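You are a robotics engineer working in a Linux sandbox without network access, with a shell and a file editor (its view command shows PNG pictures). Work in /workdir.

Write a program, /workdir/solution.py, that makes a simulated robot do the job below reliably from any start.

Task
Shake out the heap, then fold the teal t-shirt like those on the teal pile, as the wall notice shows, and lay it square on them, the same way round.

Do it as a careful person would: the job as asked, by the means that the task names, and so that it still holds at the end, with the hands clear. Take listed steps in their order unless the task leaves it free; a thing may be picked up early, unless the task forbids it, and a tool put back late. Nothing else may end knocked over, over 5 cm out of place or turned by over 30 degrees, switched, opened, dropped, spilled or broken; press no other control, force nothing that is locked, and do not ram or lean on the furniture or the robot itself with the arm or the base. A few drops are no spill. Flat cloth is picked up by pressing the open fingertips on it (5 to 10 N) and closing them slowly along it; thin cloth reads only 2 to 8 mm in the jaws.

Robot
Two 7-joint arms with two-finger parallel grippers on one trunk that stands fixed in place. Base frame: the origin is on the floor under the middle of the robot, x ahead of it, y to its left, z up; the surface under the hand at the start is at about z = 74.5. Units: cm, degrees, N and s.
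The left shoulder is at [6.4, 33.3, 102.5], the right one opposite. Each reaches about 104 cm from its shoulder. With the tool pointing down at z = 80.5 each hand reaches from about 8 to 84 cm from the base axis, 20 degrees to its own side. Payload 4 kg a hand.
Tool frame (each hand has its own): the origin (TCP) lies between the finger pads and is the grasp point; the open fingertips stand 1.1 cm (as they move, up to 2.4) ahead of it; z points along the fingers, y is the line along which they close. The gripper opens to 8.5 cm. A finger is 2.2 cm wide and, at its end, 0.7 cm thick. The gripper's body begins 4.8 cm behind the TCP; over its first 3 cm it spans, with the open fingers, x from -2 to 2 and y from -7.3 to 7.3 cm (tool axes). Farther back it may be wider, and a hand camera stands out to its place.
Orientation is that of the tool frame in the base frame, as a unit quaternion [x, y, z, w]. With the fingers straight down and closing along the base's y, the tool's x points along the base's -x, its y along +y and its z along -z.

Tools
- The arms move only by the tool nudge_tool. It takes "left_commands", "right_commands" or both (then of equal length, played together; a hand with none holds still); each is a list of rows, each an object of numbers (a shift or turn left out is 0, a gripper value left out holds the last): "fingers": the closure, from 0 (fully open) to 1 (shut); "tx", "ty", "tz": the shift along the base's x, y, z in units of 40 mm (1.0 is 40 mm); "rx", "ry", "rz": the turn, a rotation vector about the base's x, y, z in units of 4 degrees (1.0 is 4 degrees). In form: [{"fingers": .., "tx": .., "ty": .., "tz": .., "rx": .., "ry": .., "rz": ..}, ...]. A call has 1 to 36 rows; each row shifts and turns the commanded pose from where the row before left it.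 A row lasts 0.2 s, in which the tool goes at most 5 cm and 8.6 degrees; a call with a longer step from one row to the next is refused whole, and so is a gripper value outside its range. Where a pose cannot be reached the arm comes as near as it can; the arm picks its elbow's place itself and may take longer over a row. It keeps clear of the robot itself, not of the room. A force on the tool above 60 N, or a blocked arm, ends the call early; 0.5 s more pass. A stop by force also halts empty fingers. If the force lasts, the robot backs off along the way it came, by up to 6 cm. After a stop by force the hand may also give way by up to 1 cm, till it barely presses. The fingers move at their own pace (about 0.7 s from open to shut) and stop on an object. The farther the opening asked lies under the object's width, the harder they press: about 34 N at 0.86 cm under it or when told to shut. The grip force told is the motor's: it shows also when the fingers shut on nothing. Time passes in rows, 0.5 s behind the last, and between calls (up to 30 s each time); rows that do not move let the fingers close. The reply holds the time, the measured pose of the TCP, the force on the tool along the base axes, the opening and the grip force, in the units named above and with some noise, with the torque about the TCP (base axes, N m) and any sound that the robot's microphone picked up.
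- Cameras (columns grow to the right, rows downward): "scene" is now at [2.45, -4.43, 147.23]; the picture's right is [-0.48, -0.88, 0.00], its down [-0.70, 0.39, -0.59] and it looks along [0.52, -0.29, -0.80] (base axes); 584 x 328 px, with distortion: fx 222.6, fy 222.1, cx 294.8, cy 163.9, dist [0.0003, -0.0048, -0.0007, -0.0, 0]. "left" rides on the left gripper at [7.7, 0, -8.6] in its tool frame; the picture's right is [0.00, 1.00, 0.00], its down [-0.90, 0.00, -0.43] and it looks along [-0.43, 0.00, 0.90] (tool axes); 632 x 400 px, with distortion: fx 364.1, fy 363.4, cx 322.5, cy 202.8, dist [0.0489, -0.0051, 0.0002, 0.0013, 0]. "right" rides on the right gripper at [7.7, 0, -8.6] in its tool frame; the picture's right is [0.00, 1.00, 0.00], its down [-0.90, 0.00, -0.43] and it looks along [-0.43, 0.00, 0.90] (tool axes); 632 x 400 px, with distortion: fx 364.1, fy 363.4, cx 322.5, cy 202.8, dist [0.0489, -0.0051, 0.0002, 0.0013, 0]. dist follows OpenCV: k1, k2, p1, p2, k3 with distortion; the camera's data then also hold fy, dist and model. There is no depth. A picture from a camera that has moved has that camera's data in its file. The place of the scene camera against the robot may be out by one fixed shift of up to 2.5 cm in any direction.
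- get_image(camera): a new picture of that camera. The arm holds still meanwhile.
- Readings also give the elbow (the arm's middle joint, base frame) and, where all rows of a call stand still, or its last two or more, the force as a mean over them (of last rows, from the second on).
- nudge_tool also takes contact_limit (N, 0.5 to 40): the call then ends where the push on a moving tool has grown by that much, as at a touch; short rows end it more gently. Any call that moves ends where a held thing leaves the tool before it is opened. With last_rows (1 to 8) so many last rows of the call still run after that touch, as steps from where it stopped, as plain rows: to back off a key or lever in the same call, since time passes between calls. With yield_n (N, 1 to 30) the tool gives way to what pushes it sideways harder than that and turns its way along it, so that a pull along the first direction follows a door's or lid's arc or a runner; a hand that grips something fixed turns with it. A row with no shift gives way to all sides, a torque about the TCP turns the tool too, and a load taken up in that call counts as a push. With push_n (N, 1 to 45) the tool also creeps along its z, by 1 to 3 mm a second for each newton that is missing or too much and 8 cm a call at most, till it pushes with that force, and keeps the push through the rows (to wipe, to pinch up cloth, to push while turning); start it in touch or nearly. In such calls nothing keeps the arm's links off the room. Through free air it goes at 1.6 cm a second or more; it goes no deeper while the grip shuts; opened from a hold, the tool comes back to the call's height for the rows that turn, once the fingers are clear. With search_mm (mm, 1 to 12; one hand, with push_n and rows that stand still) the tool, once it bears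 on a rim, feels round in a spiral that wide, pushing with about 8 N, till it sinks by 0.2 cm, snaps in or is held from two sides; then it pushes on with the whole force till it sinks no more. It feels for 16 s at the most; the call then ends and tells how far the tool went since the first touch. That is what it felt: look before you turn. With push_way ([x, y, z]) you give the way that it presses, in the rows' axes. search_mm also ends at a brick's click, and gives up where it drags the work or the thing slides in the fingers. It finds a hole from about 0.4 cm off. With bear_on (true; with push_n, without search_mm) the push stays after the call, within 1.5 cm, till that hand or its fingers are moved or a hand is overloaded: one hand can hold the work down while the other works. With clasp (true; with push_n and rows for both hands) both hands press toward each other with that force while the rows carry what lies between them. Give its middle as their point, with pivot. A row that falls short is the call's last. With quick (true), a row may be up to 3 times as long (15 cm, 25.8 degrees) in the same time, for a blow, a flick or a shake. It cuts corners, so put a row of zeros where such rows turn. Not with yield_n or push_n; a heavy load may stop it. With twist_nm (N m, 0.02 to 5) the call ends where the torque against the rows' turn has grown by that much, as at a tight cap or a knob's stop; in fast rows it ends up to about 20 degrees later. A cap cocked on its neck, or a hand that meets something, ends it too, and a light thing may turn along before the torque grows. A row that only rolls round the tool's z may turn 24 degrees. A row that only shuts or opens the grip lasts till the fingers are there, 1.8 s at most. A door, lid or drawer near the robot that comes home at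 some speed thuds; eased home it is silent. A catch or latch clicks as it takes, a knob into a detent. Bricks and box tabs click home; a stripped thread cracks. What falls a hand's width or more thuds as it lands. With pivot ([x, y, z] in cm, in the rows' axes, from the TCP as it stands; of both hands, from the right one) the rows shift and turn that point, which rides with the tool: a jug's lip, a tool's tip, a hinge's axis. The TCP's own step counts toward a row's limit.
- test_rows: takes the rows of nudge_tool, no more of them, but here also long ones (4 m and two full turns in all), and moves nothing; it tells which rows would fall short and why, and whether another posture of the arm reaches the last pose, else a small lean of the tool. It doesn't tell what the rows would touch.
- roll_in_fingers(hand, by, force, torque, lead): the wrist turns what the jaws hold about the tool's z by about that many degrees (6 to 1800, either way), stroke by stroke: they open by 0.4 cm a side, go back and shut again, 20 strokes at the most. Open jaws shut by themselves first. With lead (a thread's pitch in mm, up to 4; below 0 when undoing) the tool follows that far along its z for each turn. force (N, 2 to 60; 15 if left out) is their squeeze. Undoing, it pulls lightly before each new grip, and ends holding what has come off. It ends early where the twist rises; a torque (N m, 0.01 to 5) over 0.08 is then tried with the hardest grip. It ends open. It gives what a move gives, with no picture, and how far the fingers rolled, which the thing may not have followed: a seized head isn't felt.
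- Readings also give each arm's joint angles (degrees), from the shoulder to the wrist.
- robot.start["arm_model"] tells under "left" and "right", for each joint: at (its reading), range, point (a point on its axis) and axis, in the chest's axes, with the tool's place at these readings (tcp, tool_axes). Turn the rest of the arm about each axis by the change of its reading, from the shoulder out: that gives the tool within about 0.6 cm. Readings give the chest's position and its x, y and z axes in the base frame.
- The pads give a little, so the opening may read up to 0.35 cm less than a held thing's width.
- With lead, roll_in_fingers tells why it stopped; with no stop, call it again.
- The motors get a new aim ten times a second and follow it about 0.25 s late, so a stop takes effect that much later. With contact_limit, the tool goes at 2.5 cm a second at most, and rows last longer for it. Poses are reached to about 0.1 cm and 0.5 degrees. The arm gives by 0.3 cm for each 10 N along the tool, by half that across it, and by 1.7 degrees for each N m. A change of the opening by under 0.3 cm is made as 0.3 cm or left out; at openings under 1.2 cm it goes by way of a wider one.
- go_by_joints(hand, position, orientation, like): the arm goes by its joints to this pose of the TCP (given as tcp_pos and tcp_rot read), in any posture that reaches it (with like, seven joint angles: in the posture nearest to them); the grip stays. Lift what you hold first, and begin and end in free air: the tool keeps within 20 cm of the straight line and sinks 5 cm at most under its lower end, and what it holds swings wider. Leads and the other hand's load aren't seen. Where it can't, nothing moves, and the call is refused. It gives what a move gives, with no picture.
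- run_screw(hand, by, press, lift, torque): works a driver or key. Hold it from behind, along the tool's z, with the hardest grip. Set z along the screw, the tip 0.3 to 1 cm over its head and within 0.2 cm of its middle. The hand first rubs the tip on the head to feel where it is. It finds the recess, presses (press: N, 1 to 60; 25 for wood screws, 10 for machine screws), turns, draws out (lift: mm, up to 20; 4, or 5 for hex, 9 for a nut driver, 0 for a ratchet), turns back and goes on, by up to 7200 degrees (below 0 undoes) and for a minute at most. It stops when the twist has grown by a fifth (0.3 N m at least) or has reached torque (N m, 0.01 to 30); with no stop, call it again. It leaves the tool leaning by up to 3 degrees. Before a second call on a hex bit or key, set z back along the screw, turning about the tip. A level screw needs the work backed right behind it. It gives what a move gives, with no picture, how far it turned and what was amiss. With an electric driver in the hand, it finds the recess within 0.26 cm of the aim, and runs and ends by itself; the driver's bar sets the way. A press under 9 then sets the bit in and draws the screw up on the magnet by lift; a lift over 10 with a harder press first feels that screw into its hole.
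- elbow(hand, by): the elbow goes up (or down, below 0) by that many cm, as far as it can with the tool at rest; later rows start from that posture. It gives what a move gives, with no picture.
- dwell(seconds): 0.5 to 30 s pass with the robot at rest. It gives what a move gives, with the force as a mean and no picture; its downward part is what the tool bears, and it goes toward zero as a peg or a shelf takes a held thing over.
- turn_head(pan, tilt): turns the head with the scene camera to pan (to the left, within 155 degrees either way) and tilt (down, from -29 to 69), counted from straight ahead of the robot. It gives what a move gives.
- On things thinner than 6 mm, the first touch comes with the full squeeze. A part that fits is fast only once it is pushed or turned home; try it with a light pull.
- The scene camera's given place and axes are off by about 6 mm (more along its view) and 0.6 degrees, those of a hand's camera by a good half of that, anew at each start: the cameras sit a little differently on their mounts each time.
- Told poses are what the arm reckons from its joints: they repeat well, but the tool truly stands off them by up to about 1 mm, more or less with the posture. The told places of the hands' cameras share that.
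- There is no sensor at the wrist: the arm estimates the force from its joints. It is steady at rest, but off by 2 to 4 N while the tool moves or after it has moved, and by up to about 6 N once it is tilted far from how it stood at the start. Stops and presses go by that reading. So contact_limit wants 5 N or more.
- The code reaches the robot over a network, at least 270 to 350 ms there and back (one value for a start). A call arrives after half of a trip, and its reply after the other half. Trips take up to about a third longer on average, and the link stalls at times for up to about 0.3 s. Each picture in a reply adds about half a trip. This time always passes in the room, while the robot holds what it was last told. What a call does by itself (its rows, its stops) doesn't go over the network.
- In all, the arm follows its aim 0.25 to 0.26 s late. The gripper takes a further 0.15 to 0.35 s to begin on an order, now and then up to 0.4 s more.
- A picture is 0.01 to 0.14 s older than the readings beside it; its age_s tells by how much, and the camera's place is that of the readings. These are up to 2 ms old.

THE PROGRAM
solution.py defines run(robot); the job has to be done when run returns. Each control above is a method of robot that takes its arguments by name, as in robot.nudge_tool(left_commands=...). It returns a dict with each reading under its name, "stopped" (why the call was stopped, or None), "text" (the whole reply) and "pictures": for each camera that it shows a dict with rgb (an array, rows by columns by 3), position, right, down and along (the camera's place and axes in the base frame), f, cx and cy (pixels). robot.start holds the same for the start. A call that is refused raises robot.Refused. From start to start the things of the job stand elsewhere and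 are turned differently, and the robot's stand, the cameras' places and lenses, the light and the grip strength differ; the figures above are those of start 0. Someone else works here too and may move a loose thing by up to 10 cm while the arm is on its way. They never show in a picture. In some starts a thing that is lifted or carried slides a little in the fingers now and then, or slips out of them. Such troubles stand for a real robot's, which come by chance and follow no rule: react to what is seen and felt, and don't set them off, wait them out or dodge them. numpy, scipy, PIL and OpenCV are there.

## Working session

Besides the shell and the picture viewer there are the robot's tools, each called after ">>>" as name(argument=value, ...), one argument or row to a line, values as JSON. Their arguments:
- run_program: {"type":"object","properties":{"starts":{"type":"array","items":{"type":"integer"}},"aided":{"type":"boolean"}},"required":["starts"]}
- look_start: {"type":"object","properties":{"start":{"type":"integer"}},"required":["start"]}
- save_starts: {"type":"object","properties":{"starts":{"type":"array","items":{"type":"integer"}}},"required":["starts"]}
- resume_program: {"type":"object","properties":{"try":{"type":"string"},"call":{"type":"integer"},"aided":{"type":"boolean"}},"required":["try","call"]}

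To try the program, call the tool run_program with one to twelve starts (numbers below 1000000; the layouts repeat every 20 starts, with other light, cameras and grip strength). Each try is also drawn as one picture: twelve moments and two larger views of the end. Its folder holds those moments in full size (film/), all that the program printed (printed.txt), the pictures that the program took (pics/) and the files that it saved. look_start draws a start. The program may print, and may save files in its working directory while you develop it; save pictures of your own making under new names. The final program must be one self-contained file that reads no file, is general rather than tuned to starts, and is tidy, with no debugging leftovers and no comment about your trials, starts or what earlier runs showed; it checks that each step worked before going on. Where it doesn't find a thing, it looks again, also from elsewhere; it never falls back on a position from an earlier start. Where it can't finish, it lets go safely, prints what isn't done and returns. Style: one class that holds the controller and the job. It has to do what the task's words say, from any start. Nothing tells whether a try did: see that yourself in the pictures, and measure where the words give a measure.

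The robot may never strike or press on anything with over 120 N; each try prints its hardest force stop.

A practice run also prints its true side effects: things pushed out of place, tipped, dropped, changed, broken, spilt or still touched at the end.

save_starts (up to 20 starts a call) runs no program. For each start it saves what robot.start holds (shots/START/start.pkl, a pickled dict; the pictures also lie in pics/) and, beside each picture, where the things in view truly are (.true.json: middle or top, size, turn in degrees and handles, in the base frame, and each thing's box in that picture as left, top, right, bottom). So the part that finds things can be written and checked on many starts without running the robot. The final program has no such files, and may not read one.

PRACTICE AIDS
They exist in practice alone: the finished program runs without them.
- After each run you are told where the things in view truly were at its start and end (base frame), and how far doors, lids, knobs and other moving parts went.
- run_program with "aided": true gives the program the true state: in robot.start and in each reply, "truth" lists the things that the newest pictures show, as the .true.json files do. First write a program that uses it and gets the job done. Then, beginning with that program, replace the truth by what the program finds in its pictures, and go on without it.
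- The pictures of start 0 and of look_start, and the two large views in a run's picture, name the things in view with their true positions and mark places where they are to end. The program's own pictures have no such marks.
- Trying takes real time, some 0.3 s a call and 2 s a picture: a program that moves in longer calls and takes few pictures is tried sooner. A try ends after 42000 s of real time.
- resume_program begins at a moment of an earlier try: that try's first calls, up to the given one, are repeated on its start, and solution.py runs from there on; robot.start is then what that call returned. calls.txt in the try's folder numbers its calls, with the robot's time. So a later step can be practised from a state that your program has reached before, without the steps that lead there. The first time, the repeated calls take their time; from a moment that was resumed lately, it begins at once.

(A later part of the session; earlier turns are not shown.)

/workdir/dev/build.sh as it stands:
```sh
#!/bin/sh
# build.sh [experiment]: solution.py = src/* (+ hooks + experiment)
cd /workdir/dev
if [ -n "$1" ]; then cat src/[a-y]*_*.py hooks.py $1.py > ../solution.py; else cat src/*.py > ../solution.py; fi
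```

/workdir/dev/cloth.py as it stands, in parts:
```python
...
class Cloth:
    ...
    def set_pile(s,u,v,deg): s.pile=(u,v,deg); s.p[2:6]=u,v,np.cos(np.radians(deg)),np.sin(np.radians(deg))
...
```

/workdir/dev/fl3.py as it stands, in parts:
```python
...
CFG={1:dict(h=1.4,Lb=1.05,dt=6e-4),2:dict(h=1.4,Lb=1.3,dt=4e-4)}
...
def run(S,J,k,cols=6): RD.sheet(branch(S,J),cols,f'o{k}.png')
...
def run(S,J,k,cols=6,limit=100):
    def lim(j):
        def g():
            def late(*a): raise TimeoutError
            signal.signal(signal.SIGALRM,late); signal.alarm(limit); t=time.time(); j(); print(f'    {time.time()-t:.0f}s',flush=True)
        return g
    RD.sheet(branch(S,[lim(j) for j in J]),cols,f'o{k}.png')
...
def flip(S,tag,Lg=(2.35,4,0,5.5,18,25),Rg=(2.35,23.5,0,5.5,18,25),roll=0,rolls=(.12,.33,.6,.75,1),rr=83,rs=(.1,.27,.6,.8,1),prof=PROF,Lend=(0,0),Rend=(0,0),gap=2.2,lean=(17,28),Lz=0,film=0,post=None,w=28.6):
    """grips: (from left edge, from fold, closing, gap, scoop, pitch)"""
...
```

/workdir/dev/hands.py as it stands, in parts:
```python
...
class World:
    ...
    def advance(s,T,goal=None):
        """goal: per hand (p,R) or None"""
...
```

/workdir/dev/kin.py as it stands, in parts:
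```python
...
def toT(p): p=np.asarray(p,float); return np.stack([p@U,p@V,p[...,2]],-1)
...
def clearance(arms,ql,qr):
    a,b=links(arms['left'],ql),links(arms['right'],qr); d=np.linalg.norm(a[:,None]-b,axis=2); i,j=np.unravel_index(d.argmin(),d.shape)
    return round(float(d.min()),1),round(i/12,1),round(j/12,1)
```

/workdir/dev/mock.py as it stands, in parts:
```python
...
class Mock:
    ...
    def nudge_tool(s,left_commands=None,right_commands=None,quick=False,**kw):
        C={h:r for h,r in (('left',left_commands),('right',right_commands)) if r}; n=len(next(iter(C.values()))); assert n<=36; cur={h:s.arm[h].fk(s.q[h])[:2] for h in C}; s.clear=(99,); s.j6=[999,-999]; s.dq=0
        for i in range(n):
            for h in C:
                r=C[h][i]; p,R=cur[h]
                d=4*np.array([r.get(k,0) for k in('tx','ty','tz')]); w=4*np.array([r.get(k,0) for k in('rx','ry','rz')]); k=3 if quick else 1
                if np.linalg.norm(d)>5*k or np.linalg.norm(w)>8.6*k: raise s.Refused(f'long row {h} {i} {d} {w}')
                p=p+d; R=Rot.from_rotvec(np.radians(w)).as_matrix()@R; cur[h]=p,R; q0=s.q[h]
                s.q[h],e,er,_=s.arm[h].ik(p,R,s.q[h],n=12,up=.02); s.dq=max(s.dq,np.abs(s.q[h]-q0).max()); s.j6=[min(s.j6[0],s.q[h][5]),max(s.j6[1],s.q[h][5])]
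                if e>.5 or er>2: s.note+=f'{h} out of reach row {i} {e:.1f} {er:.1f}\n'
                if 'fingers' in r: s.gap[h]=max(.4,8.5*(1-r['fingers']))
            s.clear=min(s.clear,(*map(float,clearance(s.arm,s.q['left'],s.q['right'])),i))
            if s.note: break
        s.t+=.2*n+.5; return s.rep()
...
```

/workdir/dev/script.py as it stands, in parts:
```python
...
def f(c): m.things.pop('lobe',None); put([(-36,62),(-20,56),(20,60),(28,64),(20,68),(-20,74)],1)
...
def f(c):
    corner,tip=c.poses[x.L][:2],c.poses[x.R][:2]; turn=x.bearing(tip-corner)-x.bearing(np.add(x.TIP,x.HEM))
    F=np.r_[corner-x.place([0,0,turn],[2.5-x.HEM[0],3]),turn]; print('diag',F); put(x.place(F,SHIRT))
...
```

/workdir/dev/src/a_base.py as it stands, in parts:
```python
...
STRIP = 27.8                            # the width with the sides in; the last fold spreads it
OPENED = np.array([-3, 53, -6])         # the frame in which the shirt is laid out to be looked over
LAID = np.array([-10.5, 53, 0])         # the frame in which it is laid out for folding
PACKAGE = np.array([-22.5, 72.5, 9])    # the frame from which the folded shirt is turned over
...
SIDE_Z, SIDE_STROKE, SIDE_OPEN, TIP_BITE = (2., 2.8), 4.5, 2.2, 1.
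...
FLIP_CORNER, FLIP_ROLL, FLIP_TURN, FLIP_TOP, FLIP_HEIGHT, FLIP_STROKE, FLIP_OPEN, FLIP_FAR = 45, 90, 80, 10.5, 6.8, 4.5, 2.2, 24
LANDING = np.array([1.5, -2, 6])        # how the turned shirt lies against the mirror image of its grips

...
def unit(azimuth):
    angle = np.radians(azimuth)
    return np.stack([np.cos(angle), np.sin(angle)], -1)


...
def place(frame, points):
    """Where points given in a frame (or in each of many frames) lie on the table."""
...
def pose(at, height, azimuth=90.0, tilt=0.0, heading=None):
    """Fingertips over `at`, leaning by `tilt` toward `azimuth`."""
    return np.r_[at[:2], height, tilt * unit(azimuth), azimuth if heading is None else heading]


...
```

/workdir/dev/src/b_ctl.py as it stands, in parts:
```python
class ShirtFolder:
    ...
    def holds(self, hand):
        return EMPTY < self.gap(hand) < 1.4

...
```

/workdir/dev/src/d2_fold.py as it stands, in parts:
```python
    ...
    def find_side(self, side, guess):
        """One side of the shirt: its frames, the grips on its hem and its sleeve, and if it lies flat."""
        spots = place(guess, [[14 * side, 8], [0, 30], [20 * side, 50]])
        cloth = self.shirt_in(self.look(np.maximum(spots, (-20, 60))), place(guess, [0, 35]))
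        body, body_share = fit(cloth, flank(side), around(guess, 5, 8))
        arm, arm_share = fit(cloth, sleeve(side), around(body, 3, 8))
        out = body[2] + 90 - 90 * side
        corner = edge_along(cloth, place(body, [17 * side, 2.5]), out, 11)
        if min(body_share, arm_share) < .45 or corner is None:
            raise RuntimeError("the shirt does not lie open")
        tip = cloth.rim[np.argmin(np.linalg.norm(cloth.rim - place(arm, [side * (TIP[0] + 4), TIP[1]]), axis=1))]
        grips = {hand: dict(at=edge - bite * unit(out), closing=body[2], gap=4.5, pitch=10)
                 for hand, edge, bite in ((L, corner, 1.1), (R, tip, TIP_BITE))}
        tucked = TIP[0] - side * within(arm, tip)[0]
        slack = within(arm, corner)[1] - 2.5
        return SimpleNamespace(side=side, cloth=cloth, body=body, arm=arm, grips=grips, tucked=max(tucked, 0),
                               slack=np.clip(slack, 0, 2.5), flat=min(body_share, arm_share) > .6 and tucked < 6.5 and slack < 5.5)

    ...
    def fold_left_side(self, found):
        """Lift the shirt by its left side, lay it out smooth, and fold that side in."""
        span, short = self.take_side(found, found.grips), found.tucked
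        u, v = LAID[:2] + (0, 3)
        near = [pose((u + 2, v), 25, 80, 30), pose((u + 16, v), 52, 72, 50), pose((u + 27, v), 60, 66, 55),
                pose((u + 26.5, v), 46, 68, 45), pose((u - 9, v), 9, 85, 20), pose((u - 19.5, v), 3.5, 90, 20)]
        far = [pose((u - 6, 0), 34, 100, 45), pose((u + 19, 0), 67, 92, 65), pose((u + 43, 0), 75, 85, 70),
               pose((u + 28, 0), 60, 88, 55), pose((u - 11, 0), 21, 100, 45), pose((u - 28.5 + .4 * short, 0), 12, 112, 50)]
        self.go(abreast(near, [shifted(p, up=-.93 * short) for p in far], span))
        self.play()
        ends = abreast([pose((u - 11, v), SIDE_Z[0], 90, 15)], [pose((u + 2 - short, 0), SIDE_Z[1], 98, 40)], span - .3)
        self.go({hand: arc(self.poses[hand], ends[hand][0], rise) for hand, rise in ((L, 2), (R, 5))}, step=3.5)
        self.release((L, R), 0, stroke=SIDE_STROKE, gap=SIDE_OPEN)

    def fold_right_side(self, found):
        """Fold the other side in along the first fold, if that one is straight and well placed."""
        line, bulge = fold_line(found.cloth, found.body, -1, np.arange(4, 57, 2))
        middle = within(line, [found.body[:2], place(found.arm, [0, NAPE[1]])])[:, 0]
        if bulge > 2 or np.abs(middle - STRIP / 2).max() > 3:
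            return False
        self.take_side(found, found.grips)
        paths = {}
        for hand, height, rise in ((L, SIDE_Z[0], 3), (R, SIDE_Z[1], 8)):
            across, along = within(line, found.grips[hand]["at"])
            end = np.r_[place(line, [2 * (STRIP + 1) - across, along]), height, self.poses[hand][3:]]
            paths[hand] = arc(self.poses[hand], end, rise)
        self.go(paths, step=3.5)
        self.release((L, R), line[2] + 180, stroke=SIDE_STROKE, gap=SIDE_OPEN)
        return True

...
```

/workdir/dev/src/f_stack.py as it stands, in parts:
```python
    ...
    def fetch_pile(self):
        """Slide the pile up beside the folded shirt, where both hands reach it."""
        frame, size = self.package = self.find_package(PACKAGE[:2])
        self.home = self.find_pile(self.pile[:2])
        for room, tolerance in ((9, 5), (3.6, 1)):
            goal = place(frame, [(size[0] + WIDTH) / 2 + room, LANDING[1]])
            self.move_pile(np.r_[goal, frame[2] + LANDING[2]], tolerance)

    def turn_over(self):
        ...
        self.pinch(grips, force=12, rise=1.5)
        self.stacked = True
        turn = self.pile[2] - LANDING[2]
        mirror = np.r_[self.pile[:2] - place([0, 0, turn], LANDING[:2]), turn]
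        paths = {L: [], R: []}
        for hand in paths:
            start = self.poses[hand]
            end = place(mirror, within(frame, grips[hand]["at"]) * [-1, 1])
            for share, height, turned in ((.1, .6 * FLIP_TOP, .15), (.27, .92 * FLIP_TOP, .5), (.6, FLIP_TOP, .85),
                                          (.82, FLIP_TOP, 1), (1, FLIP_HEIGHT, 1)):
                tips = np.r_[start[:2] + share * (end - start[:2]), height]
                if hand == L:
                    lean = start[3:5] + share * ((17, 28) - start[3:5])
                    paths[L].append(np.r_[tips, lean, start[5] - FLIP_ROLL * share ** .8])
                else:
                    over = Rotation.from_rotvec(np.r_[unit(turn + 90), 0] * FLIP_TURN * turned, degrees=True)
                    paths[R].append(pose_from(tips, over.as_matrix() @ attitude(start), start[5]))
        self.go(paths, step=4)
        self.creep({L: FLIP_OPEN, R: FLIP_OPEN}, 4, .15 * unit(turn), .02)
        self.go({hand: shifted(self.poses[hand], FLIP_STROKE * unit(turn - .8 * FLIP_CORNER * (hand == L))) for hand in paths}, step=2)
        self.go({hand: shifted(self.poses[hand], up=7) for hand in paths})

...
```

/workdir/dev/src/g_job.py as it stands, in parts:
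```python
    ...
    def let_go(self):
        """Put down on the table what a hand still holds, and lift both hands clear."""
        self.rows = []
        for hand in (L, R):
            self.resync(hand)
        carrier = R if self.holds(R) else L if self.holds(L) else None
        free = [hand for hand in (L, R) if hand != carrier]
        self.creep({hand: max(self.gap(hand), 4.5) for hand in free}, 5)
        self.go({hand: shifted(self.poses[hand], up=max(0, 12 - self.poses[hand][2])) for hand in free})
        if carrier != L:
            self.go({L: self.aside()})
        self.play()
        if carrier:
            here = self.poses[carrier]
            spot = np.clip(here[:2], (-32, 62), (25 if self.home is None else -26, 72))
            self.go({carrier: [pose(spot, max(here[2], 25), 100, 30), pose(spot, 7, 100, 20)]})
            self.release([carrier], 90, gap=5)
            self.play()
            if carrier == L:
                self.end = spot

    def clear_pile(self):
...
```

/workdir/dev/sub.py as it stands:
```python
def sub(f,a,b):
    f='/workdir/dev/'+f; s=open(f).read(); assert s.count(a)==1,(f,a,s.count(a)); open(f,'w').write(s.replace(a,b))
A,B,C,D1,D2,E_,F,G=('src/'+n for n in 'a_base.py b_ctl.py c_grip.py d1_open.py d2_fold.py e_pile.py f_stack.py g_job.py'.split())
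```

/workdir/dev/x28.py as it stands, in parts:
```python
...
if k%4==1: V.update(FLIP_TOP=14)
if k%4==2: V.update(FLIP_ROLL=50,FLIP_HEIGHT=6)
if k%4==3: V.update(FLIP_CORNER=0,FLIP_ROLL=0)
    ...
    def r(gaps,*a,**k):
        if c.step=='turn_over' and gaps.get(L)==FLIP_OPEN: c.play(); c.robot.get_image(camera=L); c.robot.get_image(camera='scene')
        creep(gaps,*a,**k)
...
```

```bash
cd /workdir/dev; python3 - <<'E'
from sub import *
sub(A,"LAID = np.array([-10.5, 53, 0])","LAID = np.array([-12, 53, 0])  ")
sub(D2,"pose((u + 28, 0), 60, 88, 55)","pose((u + 29.5, 0), 60, 88, 55)")
sub(D2,"pose((u + 27, v), 60, 66, 55),\n                pose((u + 26.5, v), 46, 68, 45)","pose((u + 27, v), 60, 60, 58),\n                pose((u + 26.5, v), 46, 60, 52)")
sub(D2,"""        grips = {hand: dict(at=edge - bite * unit(out), closing=body[2], gap=4.5, pitch=10)
                 for hand, edge, bite in ((L, corner, 1.1), (R, tip, TIP_BITE))}
""","""        grips = {L: dict(at=corner - 1.1 * unit(out), closing=body[2] - 20 * (side > 0), gap=4.5, pitch=10),
                 R: dict(at=tip - TIP_BITE * unit(out), closing=body[2], gap=4.5, pitch=10)}
""")
sub(D2,"""            end = np.r_[place(line, [2 * (STRIP + 1) - across, along]), height, self.poses[hand][3:]]
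""","""            lean_u, lean_v, heading = self.poses[hand][3:]
            end = np.r_[place(line, [2 * (STRIP + 1) - across, along]), height, -lean_u, lean_v, 180 - heading]
""")
sub(F,"((17, 28) - start[3:5])","((22, 24) - start[3:5])")
sub(F,"(3.6, 1)","(3, 1)")
sub(F,"FLIP_STROKE * unit(turn - .8 * FLIP_CORNER * (hand == L))","(FLIP_STROKE - (hand == L)) * unit(turn - .5 * FLIP_CORNER * (hand == L))")
s=open('mock.py').read()
s=s.replace("            s.clear=min(","            if os.environ.get('ROWS') and os.environ['ROWS'] in [f.name for f in __import__('traceback').extract_stack()]: print('     ',i,*[(toT(cur[h][0]).round(),s.q[h].round().astype(int)) for h in C],clearance(s.arm,s.q['left'],s.q['right'])[0])\n            s.clear=min(")
open('mock.py','w').write(s)
E
./build.sh x28; ROWS=turn_over python3 dry2.py 0 2>&1 | cut -c1-215 | sed 's/array//g' > /tmp/d.txt; grep -B1 "! " /tmp/d.txt; grep -A32 "#78 pic" /tmp/d.txt
```

```text
#15[38.9|2] hang_and_shake<attempt(12) R[-36.   68.   80.1] F[0 0 0] g0.40 q-8,17,-45,43,51,51,-30
   ! clear (38.7, 1.9, 2.3, 0) j6 [31. 51.] dq 26
--
#26[82.0|6] look<find_side(32) L[-28.  38.  16.] F[0 0 0] g4.50 q48,31,7,90,-7,45,12 R[-16.1  56.4  51. ] F[0 0 0] g8.50 q-3,15,-36,52,31,105,-65
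   ! clear (12.6, 2.2, 0.3, 10) j6 [ 35. 105.] dq 13
--
#36[106.6|8] fold_left_side<fold_sides(20) L[-31.5  56.    3.5] F[0 0 0] g0.40 q40,59,-3,59,2,42,3 R[-40.3 104.5  11.6] F[0 0 0] g0.40 q-4,77,-14,27,54,32,-51
   ! clear (12.8, 2.8, 0.7, 3) j6 [32. 64.] dq 8
--
#44[127.0|10] pinch<take_side(14) L[12.3 53.2 -0.2] F[0 0 8] g4.50 q75,74,-2,31,6,54,-13 R[ 23.9 100.9  -0.4] F[0 0 8] g4.50 q-54,68,-16,45,17,58,-3
   ! clear (13.4, 2.2, 0.3, 9) j6 [44. 79.] dq 11
#45[129.1|10] pinch<take_side(6) L[12.5 53.3  1.7] F[0 0 0] g0.40 q75,73,-2,31,6,55,-13 R[ 24.  101.1   1.5] F[0 0 0] g0.40 q-54,67,-16,44,17,61,-3
   ! clear (13.7, 1.9, 0.2, 2) j6 [54. 61.] dq 2
--
#46[136.8|11] look<fold_hem(34) L[-28.  38.  16.] F[0 0 0] g2.20 q40,31,-6,90,3,44,4 R[-12.  97.  51.] F[0 0 0] g8.50 q-16,38,-7,27,23,75,-31
   ! clear (13.5, 1.9, 0.5, 13) j6 [42. 77.] dq 8
--
#79[218.6|17] turn_over<attempt(16) L[22.  61.8  6.8] F[0 0 0] g0.40 q69,77,-17,31,2,27,11 R[18.3 83.5  6.8] F[0 0 0] g0.40 q-110,103,-93,84,45,58,-8
   ! clear (18.2, 2.2, 1.8, 0) j6 [ 6. 67.] dq 20
#78 pic right
      0 (([-29.,  54.,  81.]), ([ 40,  55,   0,  68, -12,  35, -35])) (([-32.,  76.,  81.]), ([  2,  64, -28,  55,  57,  67, -72])) 18.2
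      1 (([-27.,  54.,  83.]), ([ 42,  54,  -1,  66, -10,  37, -31])) (([-29.,  77.,  83.]), ([ -5,  57, -29,  69,  57,  57, -76])) 19.3
      2 (([-24.,  55.,  84.]), ([ 44,  54,  -2,  65,  -9,  38, -29])) (([-26.,  77.,  84.]), ([-13,  51, -31,  80,  58,  45, -80])) 20.0
      3 (([-21.,  55.,  85.]), ([ 45,  54,  -3,  64,  -8,  39, -27])) (([-24.,  77.,  85.]), ([-21,  47, -32,  89,  59,  33, -82])) 20.3
      4 (([-19.,  55.,  86.]), ([ 47,  54,  -4,  62,  -7,  40, -26])) (([-21.,  78.,  86.]), ([-30,  44, -34,  97,  60,  22, -82])) 20.7
      5 (([-16.,  56.,  86.]), ([ 49,  55,  -4,  59,  -5,  42, -23])) (([-17.,  78.,  86.]), ([-39,  44, -37, 103,  60,  12, -80])) 21.0
      6 (([-12.,  56.,  87.]), ([ 51,  56,  -5,  56,  -4,  43, -21])) (([-13.,  79.,  86.]), ([-50,  45, -42, 107,  61,   6, -76])) 21.3
      7 (([-8., 57., 87.]), ([ 54,  58,  -6,  53,  -3,  44, -18])) (([-10.,  79.,  86.]), ([-64,  52, -54, 108,  62,   8, -69])) 21.8
      8 (([-5., 57., 87.]), ([ 56,  60,  -7,  48,  -2,  46, -16])) (([-6., 80., 86.]), ([-77,  61, -64, 109,  62,  12, -61])) 22.1
      9 (([-1., 58., 87.]), ([ 59,  62,  -8,  43,  -1,  48, -13])) (([-2., 80., 86.]), ([-88,  73, -73, 109,  62,  17, -50])) 22.4
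      10 (([ 3., 58., 87.]), ([ 61,  65,  -9,  37,   0,  51, -10])) (([ 2., 80., 86.]), ([-95,  83, -81, 106,  59,  25, -40])) 22.6
      11 (([ 7., 59., 87.]), ([64, 68, -9, 30,  1, 52, -7])) (([ 6., 81., 86.]), ([-100,   90,  -86,  103,   55,   33,  -31])) 22.9
      12 (([10., 59., 87.]), ([ 65,  69, -11,  30,   2,  48,  -3])) (([10., 81., 86.]), ([-104,   96,  -90,   99,   50,   41,  -23])) 23.4
      13 (([14., 60., 86.]), ([ 67,  71, -12,  31,   2,  42,   1])) (([13., 82., 85.]), ([-107,   99,  -92,   94,   48,   47,  -18])) 23.8
      14 (([17., 60., 84.]), ([ 68,  74, -14,  31,   2,  35,   6])) (([17., 82., 84.]), ([-109,  101,  -93,   89,   46,   52,  -13])) 23.0
      15 (([21., 61., 83.]), ([ 69,  77, -17,  31,   2,  27,  11])) (([20., 83., 82.]), ([-110,  103,  -93,   84,   45,   58,   -8])) 20.7
#79[218.6|17] turn_over<attempt(16) L[22.  61.8  6.8] F[0 0 0] g0.40 q69,77,-17,31,2,27,11 R[18.3 83.5  6.8] F[0 0 0] g0.40 q-110,103,-93,84,45,58,-8
   ! clear (18.2, 2.2, 1.8, 0) j6 [ 6. 67.] dq 20
#80 pic left
#81 pic scene
== check_stack
#82[225.3|18] look<check_stack(25) L[-28.  38.  16.] F[0 0 0] g2.20 q41,31,-4,90,2,44,5 R[ 9.1 68.7 51. ] F[0 0 0] g8.50 q-92,18,-96,65,33,97,-37
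#83 pic right
#84[229.1] joints right like[-44.   2. -18.  65.  18.  97. -37.] q[-45.   2. -18.  66.   5.  91. -17.] None
#85[230.8|18] attempt(4) R[19.1 68.7 39. ] F[0 0 0] g8.50 q-56,-3,-8,94,-4,68,4
#86 pic right
#87[233.1|18] attempt(5) R[-0.9 68.7 39. ] F[0 0 0] g8.50 q-37,5,-28,85,14,71,-38
#88 pic right
== return_pile
#89[235.2|18] look<find_pile(4) R[ 9.1 68.7 51. ] F[0 0 0] g8.50 q-48,2,-21,66,6,91,-17
#90 pic right
   fit find_pile [ 9.1 74.7 15. ] 0.99
```

```bash
cd /workdir/dev; python3 - <<'E'
from sub import *
sub(F,"""            for share, height, turned in ((.1, .6 * FLIP_TOP, .15), (.27, .92 * FLIP_TOP, .5), (.6, FLIP_TOP, .85),
                                          (.82, FLIP_TOP, 1), (1, FLIP_HEIGHT, 1)):""",
"""            for share, height, turned in zip((.1, .27, .6, .82, 1), (.6 * FLIP_TOP, .92 * FLIP_TOP, FLIP_TOP, FLIP_TOP, FLIP_HEIGHT), FLIP_TIMING):""")
sub(A,"LANDING = ","FLIP_TIMING = .1, .3, .66, .92, 1\nLANDING = ")
sub(G,"carrier = R if self.holds(R) else L if self.holds(L) else None","carrier = next((hand for hand in (R, L) if self.holds(hand) and self.poses[hand][2] > 12), None)")
sub(G,"""            if carrier == L:
                self.end = spot
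""","""            self.end = spot
""")
sub('x28.py',"V.update(FLIP_ROLL=50,FLIP_HEIGHT=6)","V.update(FLIP_ROLL=50,FLIP_HEIGHT=6,FLIP_TIMING=(.15,.45,.8,1,1))")
E
./build.sh x28; for s in 16 17 18 19; do echo "--- $s"; python3 dry2.py $s 2>&1 | cut -c1-200 > /tmp/d$s.txt;  grep -B1 "! \|ERROR\|wrong\|Trace\|Not done" /tmp/d$s.txt | grep -v "^--" | cut -c1-170; tail -1 /tmp/d$s.txt; done
```

```text
--- 16
#15[38.7|2] hang_and_shake<attempt(12) R[-36.  68.  80.] F[0 0 0] g0.40 q0,15,-30,43,41,48,-26
   ! clear (38.7, 1.9, 2.3, 0) j6 [30. 48.] dq 26
#26[81.8|5] look<find_side(32) L[-28.  38.  16.] F[0 0 0] g4.50 q47,31,6,90,-6,45,11 R[-16.1  56.4  51. ] F[0 0 0] g8.50 q6,14,-20,53,25,103,-62
   ! clear (11.5, 2.2, 0.3, 10) j6 [ 33. 103.] dq 13
#36[106.4|7] fold_left_side<fold_sides(20) L[-31.5  56.    3.5] F[0 0 0] g0.40 q40,59,-3,59,2,42,3 R[-40.3 104.2  11.6] F[0 0 0] g0.40 q-2,76,-2,26,38,31,-45
   ! clear (12.0, 2.8, 0.7, 3) j6 [31. 62.] dq 8
#43[123.4|8] pinch<take_side(14) L[12.3 53.2 -0.2] F[0 0 8] g4.50 q75,74,-2,31,7,54,-13 R[ 22.4 100.9  -0.4] F[0 0 8] g4.50 q-56,69,-26,45,28,60,-9
   ! clear (13.9, 2.2, 0.3, 9) j6 [44. 81.] dq 11
   fit find_pile [65.6 74.7 -3.8] 0.99
--- 17
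#15[38.7|1] hang_and_shake<attempt(12) R[-36.  68.  80.] F[0 0 0] g0.40 q0,15,-30,43,41,48,-26
   ! clear (38.7, 1.9, 2.3, 0) j6 [30. 48.] dq 26
#26[81.4|4] look<find_side(31) L[-28.  38.  16.] F[0 0 0] g4.50 q46,30,3,90,-4,45,9 R[-16.1  56.4  51. ] F[0 0 0] g8.50 q6,14,-20,53,25,103,-62
   ! clear (11.5, 2.2, 0.3, 9) j6 [ 39. 103.] dq 13
#35[102.4|5] fold_left_side<fold_sides(20) L[-31.5  56.    3.5] F[0 0 0] g0.40 q43,59,5,59,-8,42,8 R[-40.3 104.3  11.6] F[0 0 0] g0.40 q-1,76,0,27,36,30,-45
   ! clear (11.8, 2.8, 0.7, 3) j6 [30. 62.] dq 8
   fit find_pile [65.7 74.7 -3.7] 0.99
--- 18
#15[38.9|1] hang_and_shake<attempt(12) R[-36.   68.   80.1] F[0 0 0] g0.40 q-7,17,-45,43,50,51,-30
   ! clear (38.7, 1.9, 2.3, 0) j6 [31. 51.] dq 26
#26[82.0|4] look<find_side(32) L[-28.  38.  16.] F[0 0 0] g4.50 q47,31,5,90,-6,45,11 R[-16.1  56.4  51. ] F[0 0 0] g8.50 q-3,15,-36,52,31,105,-65
   ! clear (12.6, 2.2, 0.3, 10) j6 [ 35. 105.] dq 13
#36[106.6|6] fold_left_side<fold_sides(20) L[-31.5  56.    3.5] F[0 0 0] g0.40 q40,59,-3,59,2,42,3 R[-40.3 104.6  11.6] F[0 0 0] g0.40 q-4,77,-14,27,54,32,-51
   ! clear (12.8, 2.8, 0.7, 3) j6 [32. 64.] dq 8
#44[127.0|7] pinch<take_side(14) L[12.3 53.2 -0.2] F[0 0 8] g4.50 q75,74,-2,31,7,54,-13 R[ 23.9 100.9  -0.4] F[0 0 8] g4.50 q-54,68,-16,45,17,58,-3
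   ! clear (13.5, 2.2, 0.3, 9) j6 [44. 79.] dq 11
#45[129.1|7] pinch<take_side(6) L[12.5 53.3  1.7] F[0 0 0] g0.40 q75,73,-2,31,7,55,-13 R[ 24.  101.1   1.5] F[0 0 0] g0.40 q-54,67,-16,44,17,61,-3
   ! clear (13.7, 1.9, 0.2, 3) j6 [54. 61.] dq 2
#46[136.8|7] look<fold_hem(34) L[-28.  38.  16.] F[0 0 0] g2.20 q40,31,-6,90,3,44,4 R[-12.  97.  51.] F[0 0 0] g8.50 q-16,38,-7,27,23,75,-31
   ! clear (13.5, 1.9, 0.5, 13) j6 [42. 77.] dq 8
#79[218.6|12] turn_over<attempt(16) L[22.  61.8  6. ] F[0 0 0] g0.40 q71,77,-9,30,-8,28,-24 R[18.3 83.5  6. ] F[0 0 0] g0.40 q-110,103,-92,84,45,57,-6
   ! clear (18.2, 2.2, 1.8, 0) j6 [ 7. 67.] dq 19
   fit find_pile [65.6 74.7 -3.7] 0.99
--- 19
#15[38.9|2] hang_and_shake<attempt(12) R[-36.  68.  80.] F[0 0 0] g0.40 q-8,17,-45,43,50,51,-30
   ! clear (38.7, 1.9, 2.3, 0) j6 [31. 51.] dq 26
#26[81.6|5] look<find_side(31) L[-28.  38.  16.] F[0 0 0] g4.50 q46,31,4,90,-5,45,10 R[-16.1  56.4  51. ] F[0 0 0] g8.50 q-3,15,-36,52,31,105,-65
   ! clear (12.6, 2.2, 0.3, 9) j6 [ 40. 105.] dq 13
#35[102.6|7] fold_left_side<fold_sides(20) L[-31.5  56.    3.5] F[0 0 0] g0.40 q44,59,5,59,-8,42,9 R[-40.3 104.   11.6] F[0 0 0] g0.40 q-4,76,-14,26,51,34,-48
   ! clear (13.1, 2.8, 0.7, 3) j6 [34. 63.] dq 8
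#44[126.4|8] pinch<take_side(14) L[12.3 53.2 -0.2] F[0 0 8] g4.50 q74,74,-4,31,9,54,-14 R[ 22.4 100.9  -0.4] F[0 0 8] g4.50 q-53,68,-16,46,17,58,-5
   ! clear (13.2, 2.2, 0.3, 9) j6 [44. 79.] dq 11
#45[128.5|9] pinch<take_side(6) L[12.5 53.3  1.7] F[0 0 0] g0.40 q74,73,-4,31,9,55,-14 R[ 22.5 101.1   1.5] F[0 0 0] g0.40 q-53,67,-16,44,17,61,-4
   ! clear (13.4, 1.9, 0.3, 5) j6 [54. 61.] dq 2
#46[136.0|9] look<fold_hem(33) L[-28.  38.  16.] F[0 0 0] g2.20 q38,31,-8,90,5,44,2 R[-12.  97.  51.] F[0 0 0] g8.50 q-16,38,-8,27,23,75,-31
   ! clear (13.6, 1.9, 0.3, 0) j6 [42. 77.] dq 8
   fit find_pile [65.7 74.7 -3.7] 0.99
```

```bash
cd /workdir/dev; cat > m4.py <<'E'
"""random design over the flip's parameters"""
from fl3 import *
import json
k=int(sys.argv[1]); rng=np.random.default_rng(k); t0=time.time(); th=.2
def roll(a,z,at,R0):
    s=a-at; arc=np.pi*R0*.92; t=np.clip(s/arc,0,1)*np.pi; r=R0-z; e=np.maximum(s-arc,0)
    return np.where(s>0,at+r*np.sin(t)-e,a),np.where(s>0,R0-r*np.cos(t),z)
def make(skew,narrow):
    S=Sim(mu_t=.6,mu_c=.8,th=th,**CFG[k]); x=S.x; M=S.cl.M; W=S.r.w; S.cl.set_pile(300,0,0)
    def settle(X,T): S.put(X); S.cl.still=0; W.advance(T); return S.cl.X.astype(float)
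    a,y,z=-M[:,0],M[:,1]+52,th*1.1-M[:,2]*th*.55
    a,z=roll(-a,z,11.2-narrow/2,2.3); X=settle(np.c_[-a,y,z],.7)
    a,z=roll(X[:,0],X[:,2],10.6-narrow/2,2.8); X=settle(np.c_[a,X[:,1],z],.9)
    y0=X[:,1]-52; y,z=roll(-y0,X[:,2],-32.9,X[:,2].max()+1.3); y=-y
    X=settle(np.c_[X[:,0]+skew*np.clip((29-y0)/29,0,1),y+30,z],1.2); m=M[:,1]>35; P=X[:,:2]-[(X[m,0].max()+X[m,0].min())/2,(X[:,1].max()+X[:,1].min())/2]
    settle(np.c_[x.place(F,P),X[:,2]],.4); return S
os.makedirs('/tmp/rs',exist_ok=True); n=0
while time.time()-t0<60*float(sys.argv[2]):
    skew=float(rng.choice([0,1,2,3])); S=make(skew,.8)
    for _ in range(4):
        U=rng.uniform; n+=1
        p=dict(skew=skew,top=U(7.5,15),early=U(0,1),rr=U(55,95),roll=U(20,130),ang=U(25,65),Ry=U(22,26),end=U(5.3,8),Lx=U(-1.5,1.5),Ry2=U(-1.5,1.5),Lz=U(-2.5,2.5),gap=U(1,6),bite=U(1.5,3.2),Lb=U(1.3,2.6))
        T=p['top']; rs=np.array((.1,.27,.6,.82,1))*(1-p['early'])+p['early']*np.array((.2,.6,.9,1,1)); a=np.radians(p['ang'])
        j=flip(S,f'{k}_{n}',Lg=(p['Lb']*1.41*np.cos(a),p['Lb']*1.41*np.sin(a),p['ang'],5.2,22,10),Rg=(p['bite'],p['Ry'],0,5.5,14,27),roll=p['roll'],rr=p['rr'],rs=rs,prof=((.1,.6*T),(.27,.92*T),(.6,T),(.82,max(T,8)),(1,p['end'])),Lend=(p['Lx'],0),Rend=(0,p['Ry2']),gap=p['gap'],lean=(22,24),Lz=p['Lz'],w=27.8)
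        def g():
            j(); pickle.dump((p,S.cl.X.copy(),S.cl.pile,S.ims),open(f'/tmp/rs/{k}_{n}.pkl','wb'))
        run(S,[g],f'x{k}',2,110)
E
export OMP_NUM_THREADS=1 OPENBLAS_NUM_THREADS=1; for k in 1 2; do nohup setsid nice -n 15 python3 m4.py $k 150 > /tmp/m4_$k.txt 2>&1 & done; sleep 100; cat /tmp/m4_*.txt; free -m
```

```text
nohup: failed to run command 'setsid': No such file or directory
nohup: failed to run command 'setsid': No such file or directory
               total        used        free      shared  buff/cache   available
Mem:            3984         365        3511          13         330        3618
Swap:              0           0           0
```

```bash
cd /workdir; ls; ls runs | tail -20; wc -l dev/src/*.py; nproc; free -g
```

```text
dev
pics
runs
shots
solution.py
start0
025_start0
025_start1
025_start2
025_start3
026_start0
026_start1
026_start2
026_start3
027_start10
027_start11
027_start12
027_start13
027_start14
027_start15
027_start4
027_start5
027_start6
027_start7
027_start8
027_start9
  338 dev/src/a_base.py
  150 dev/src/b_ctl.py
   51 dev/src/c_grip.py
   73 dev/src/d1_open.py
   93 dev/src/d2_fold.py
   49 dev/src/e_pile.py
   77 dev/src/f_stack.py
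   76 dev/src/g_job.py
    4 dev/src/z_run.py
  911 total
2
               total        used        free      shared  buff/cache   available
Mem:               3           0           3           0           0           3
Swap:              0           0           0
```

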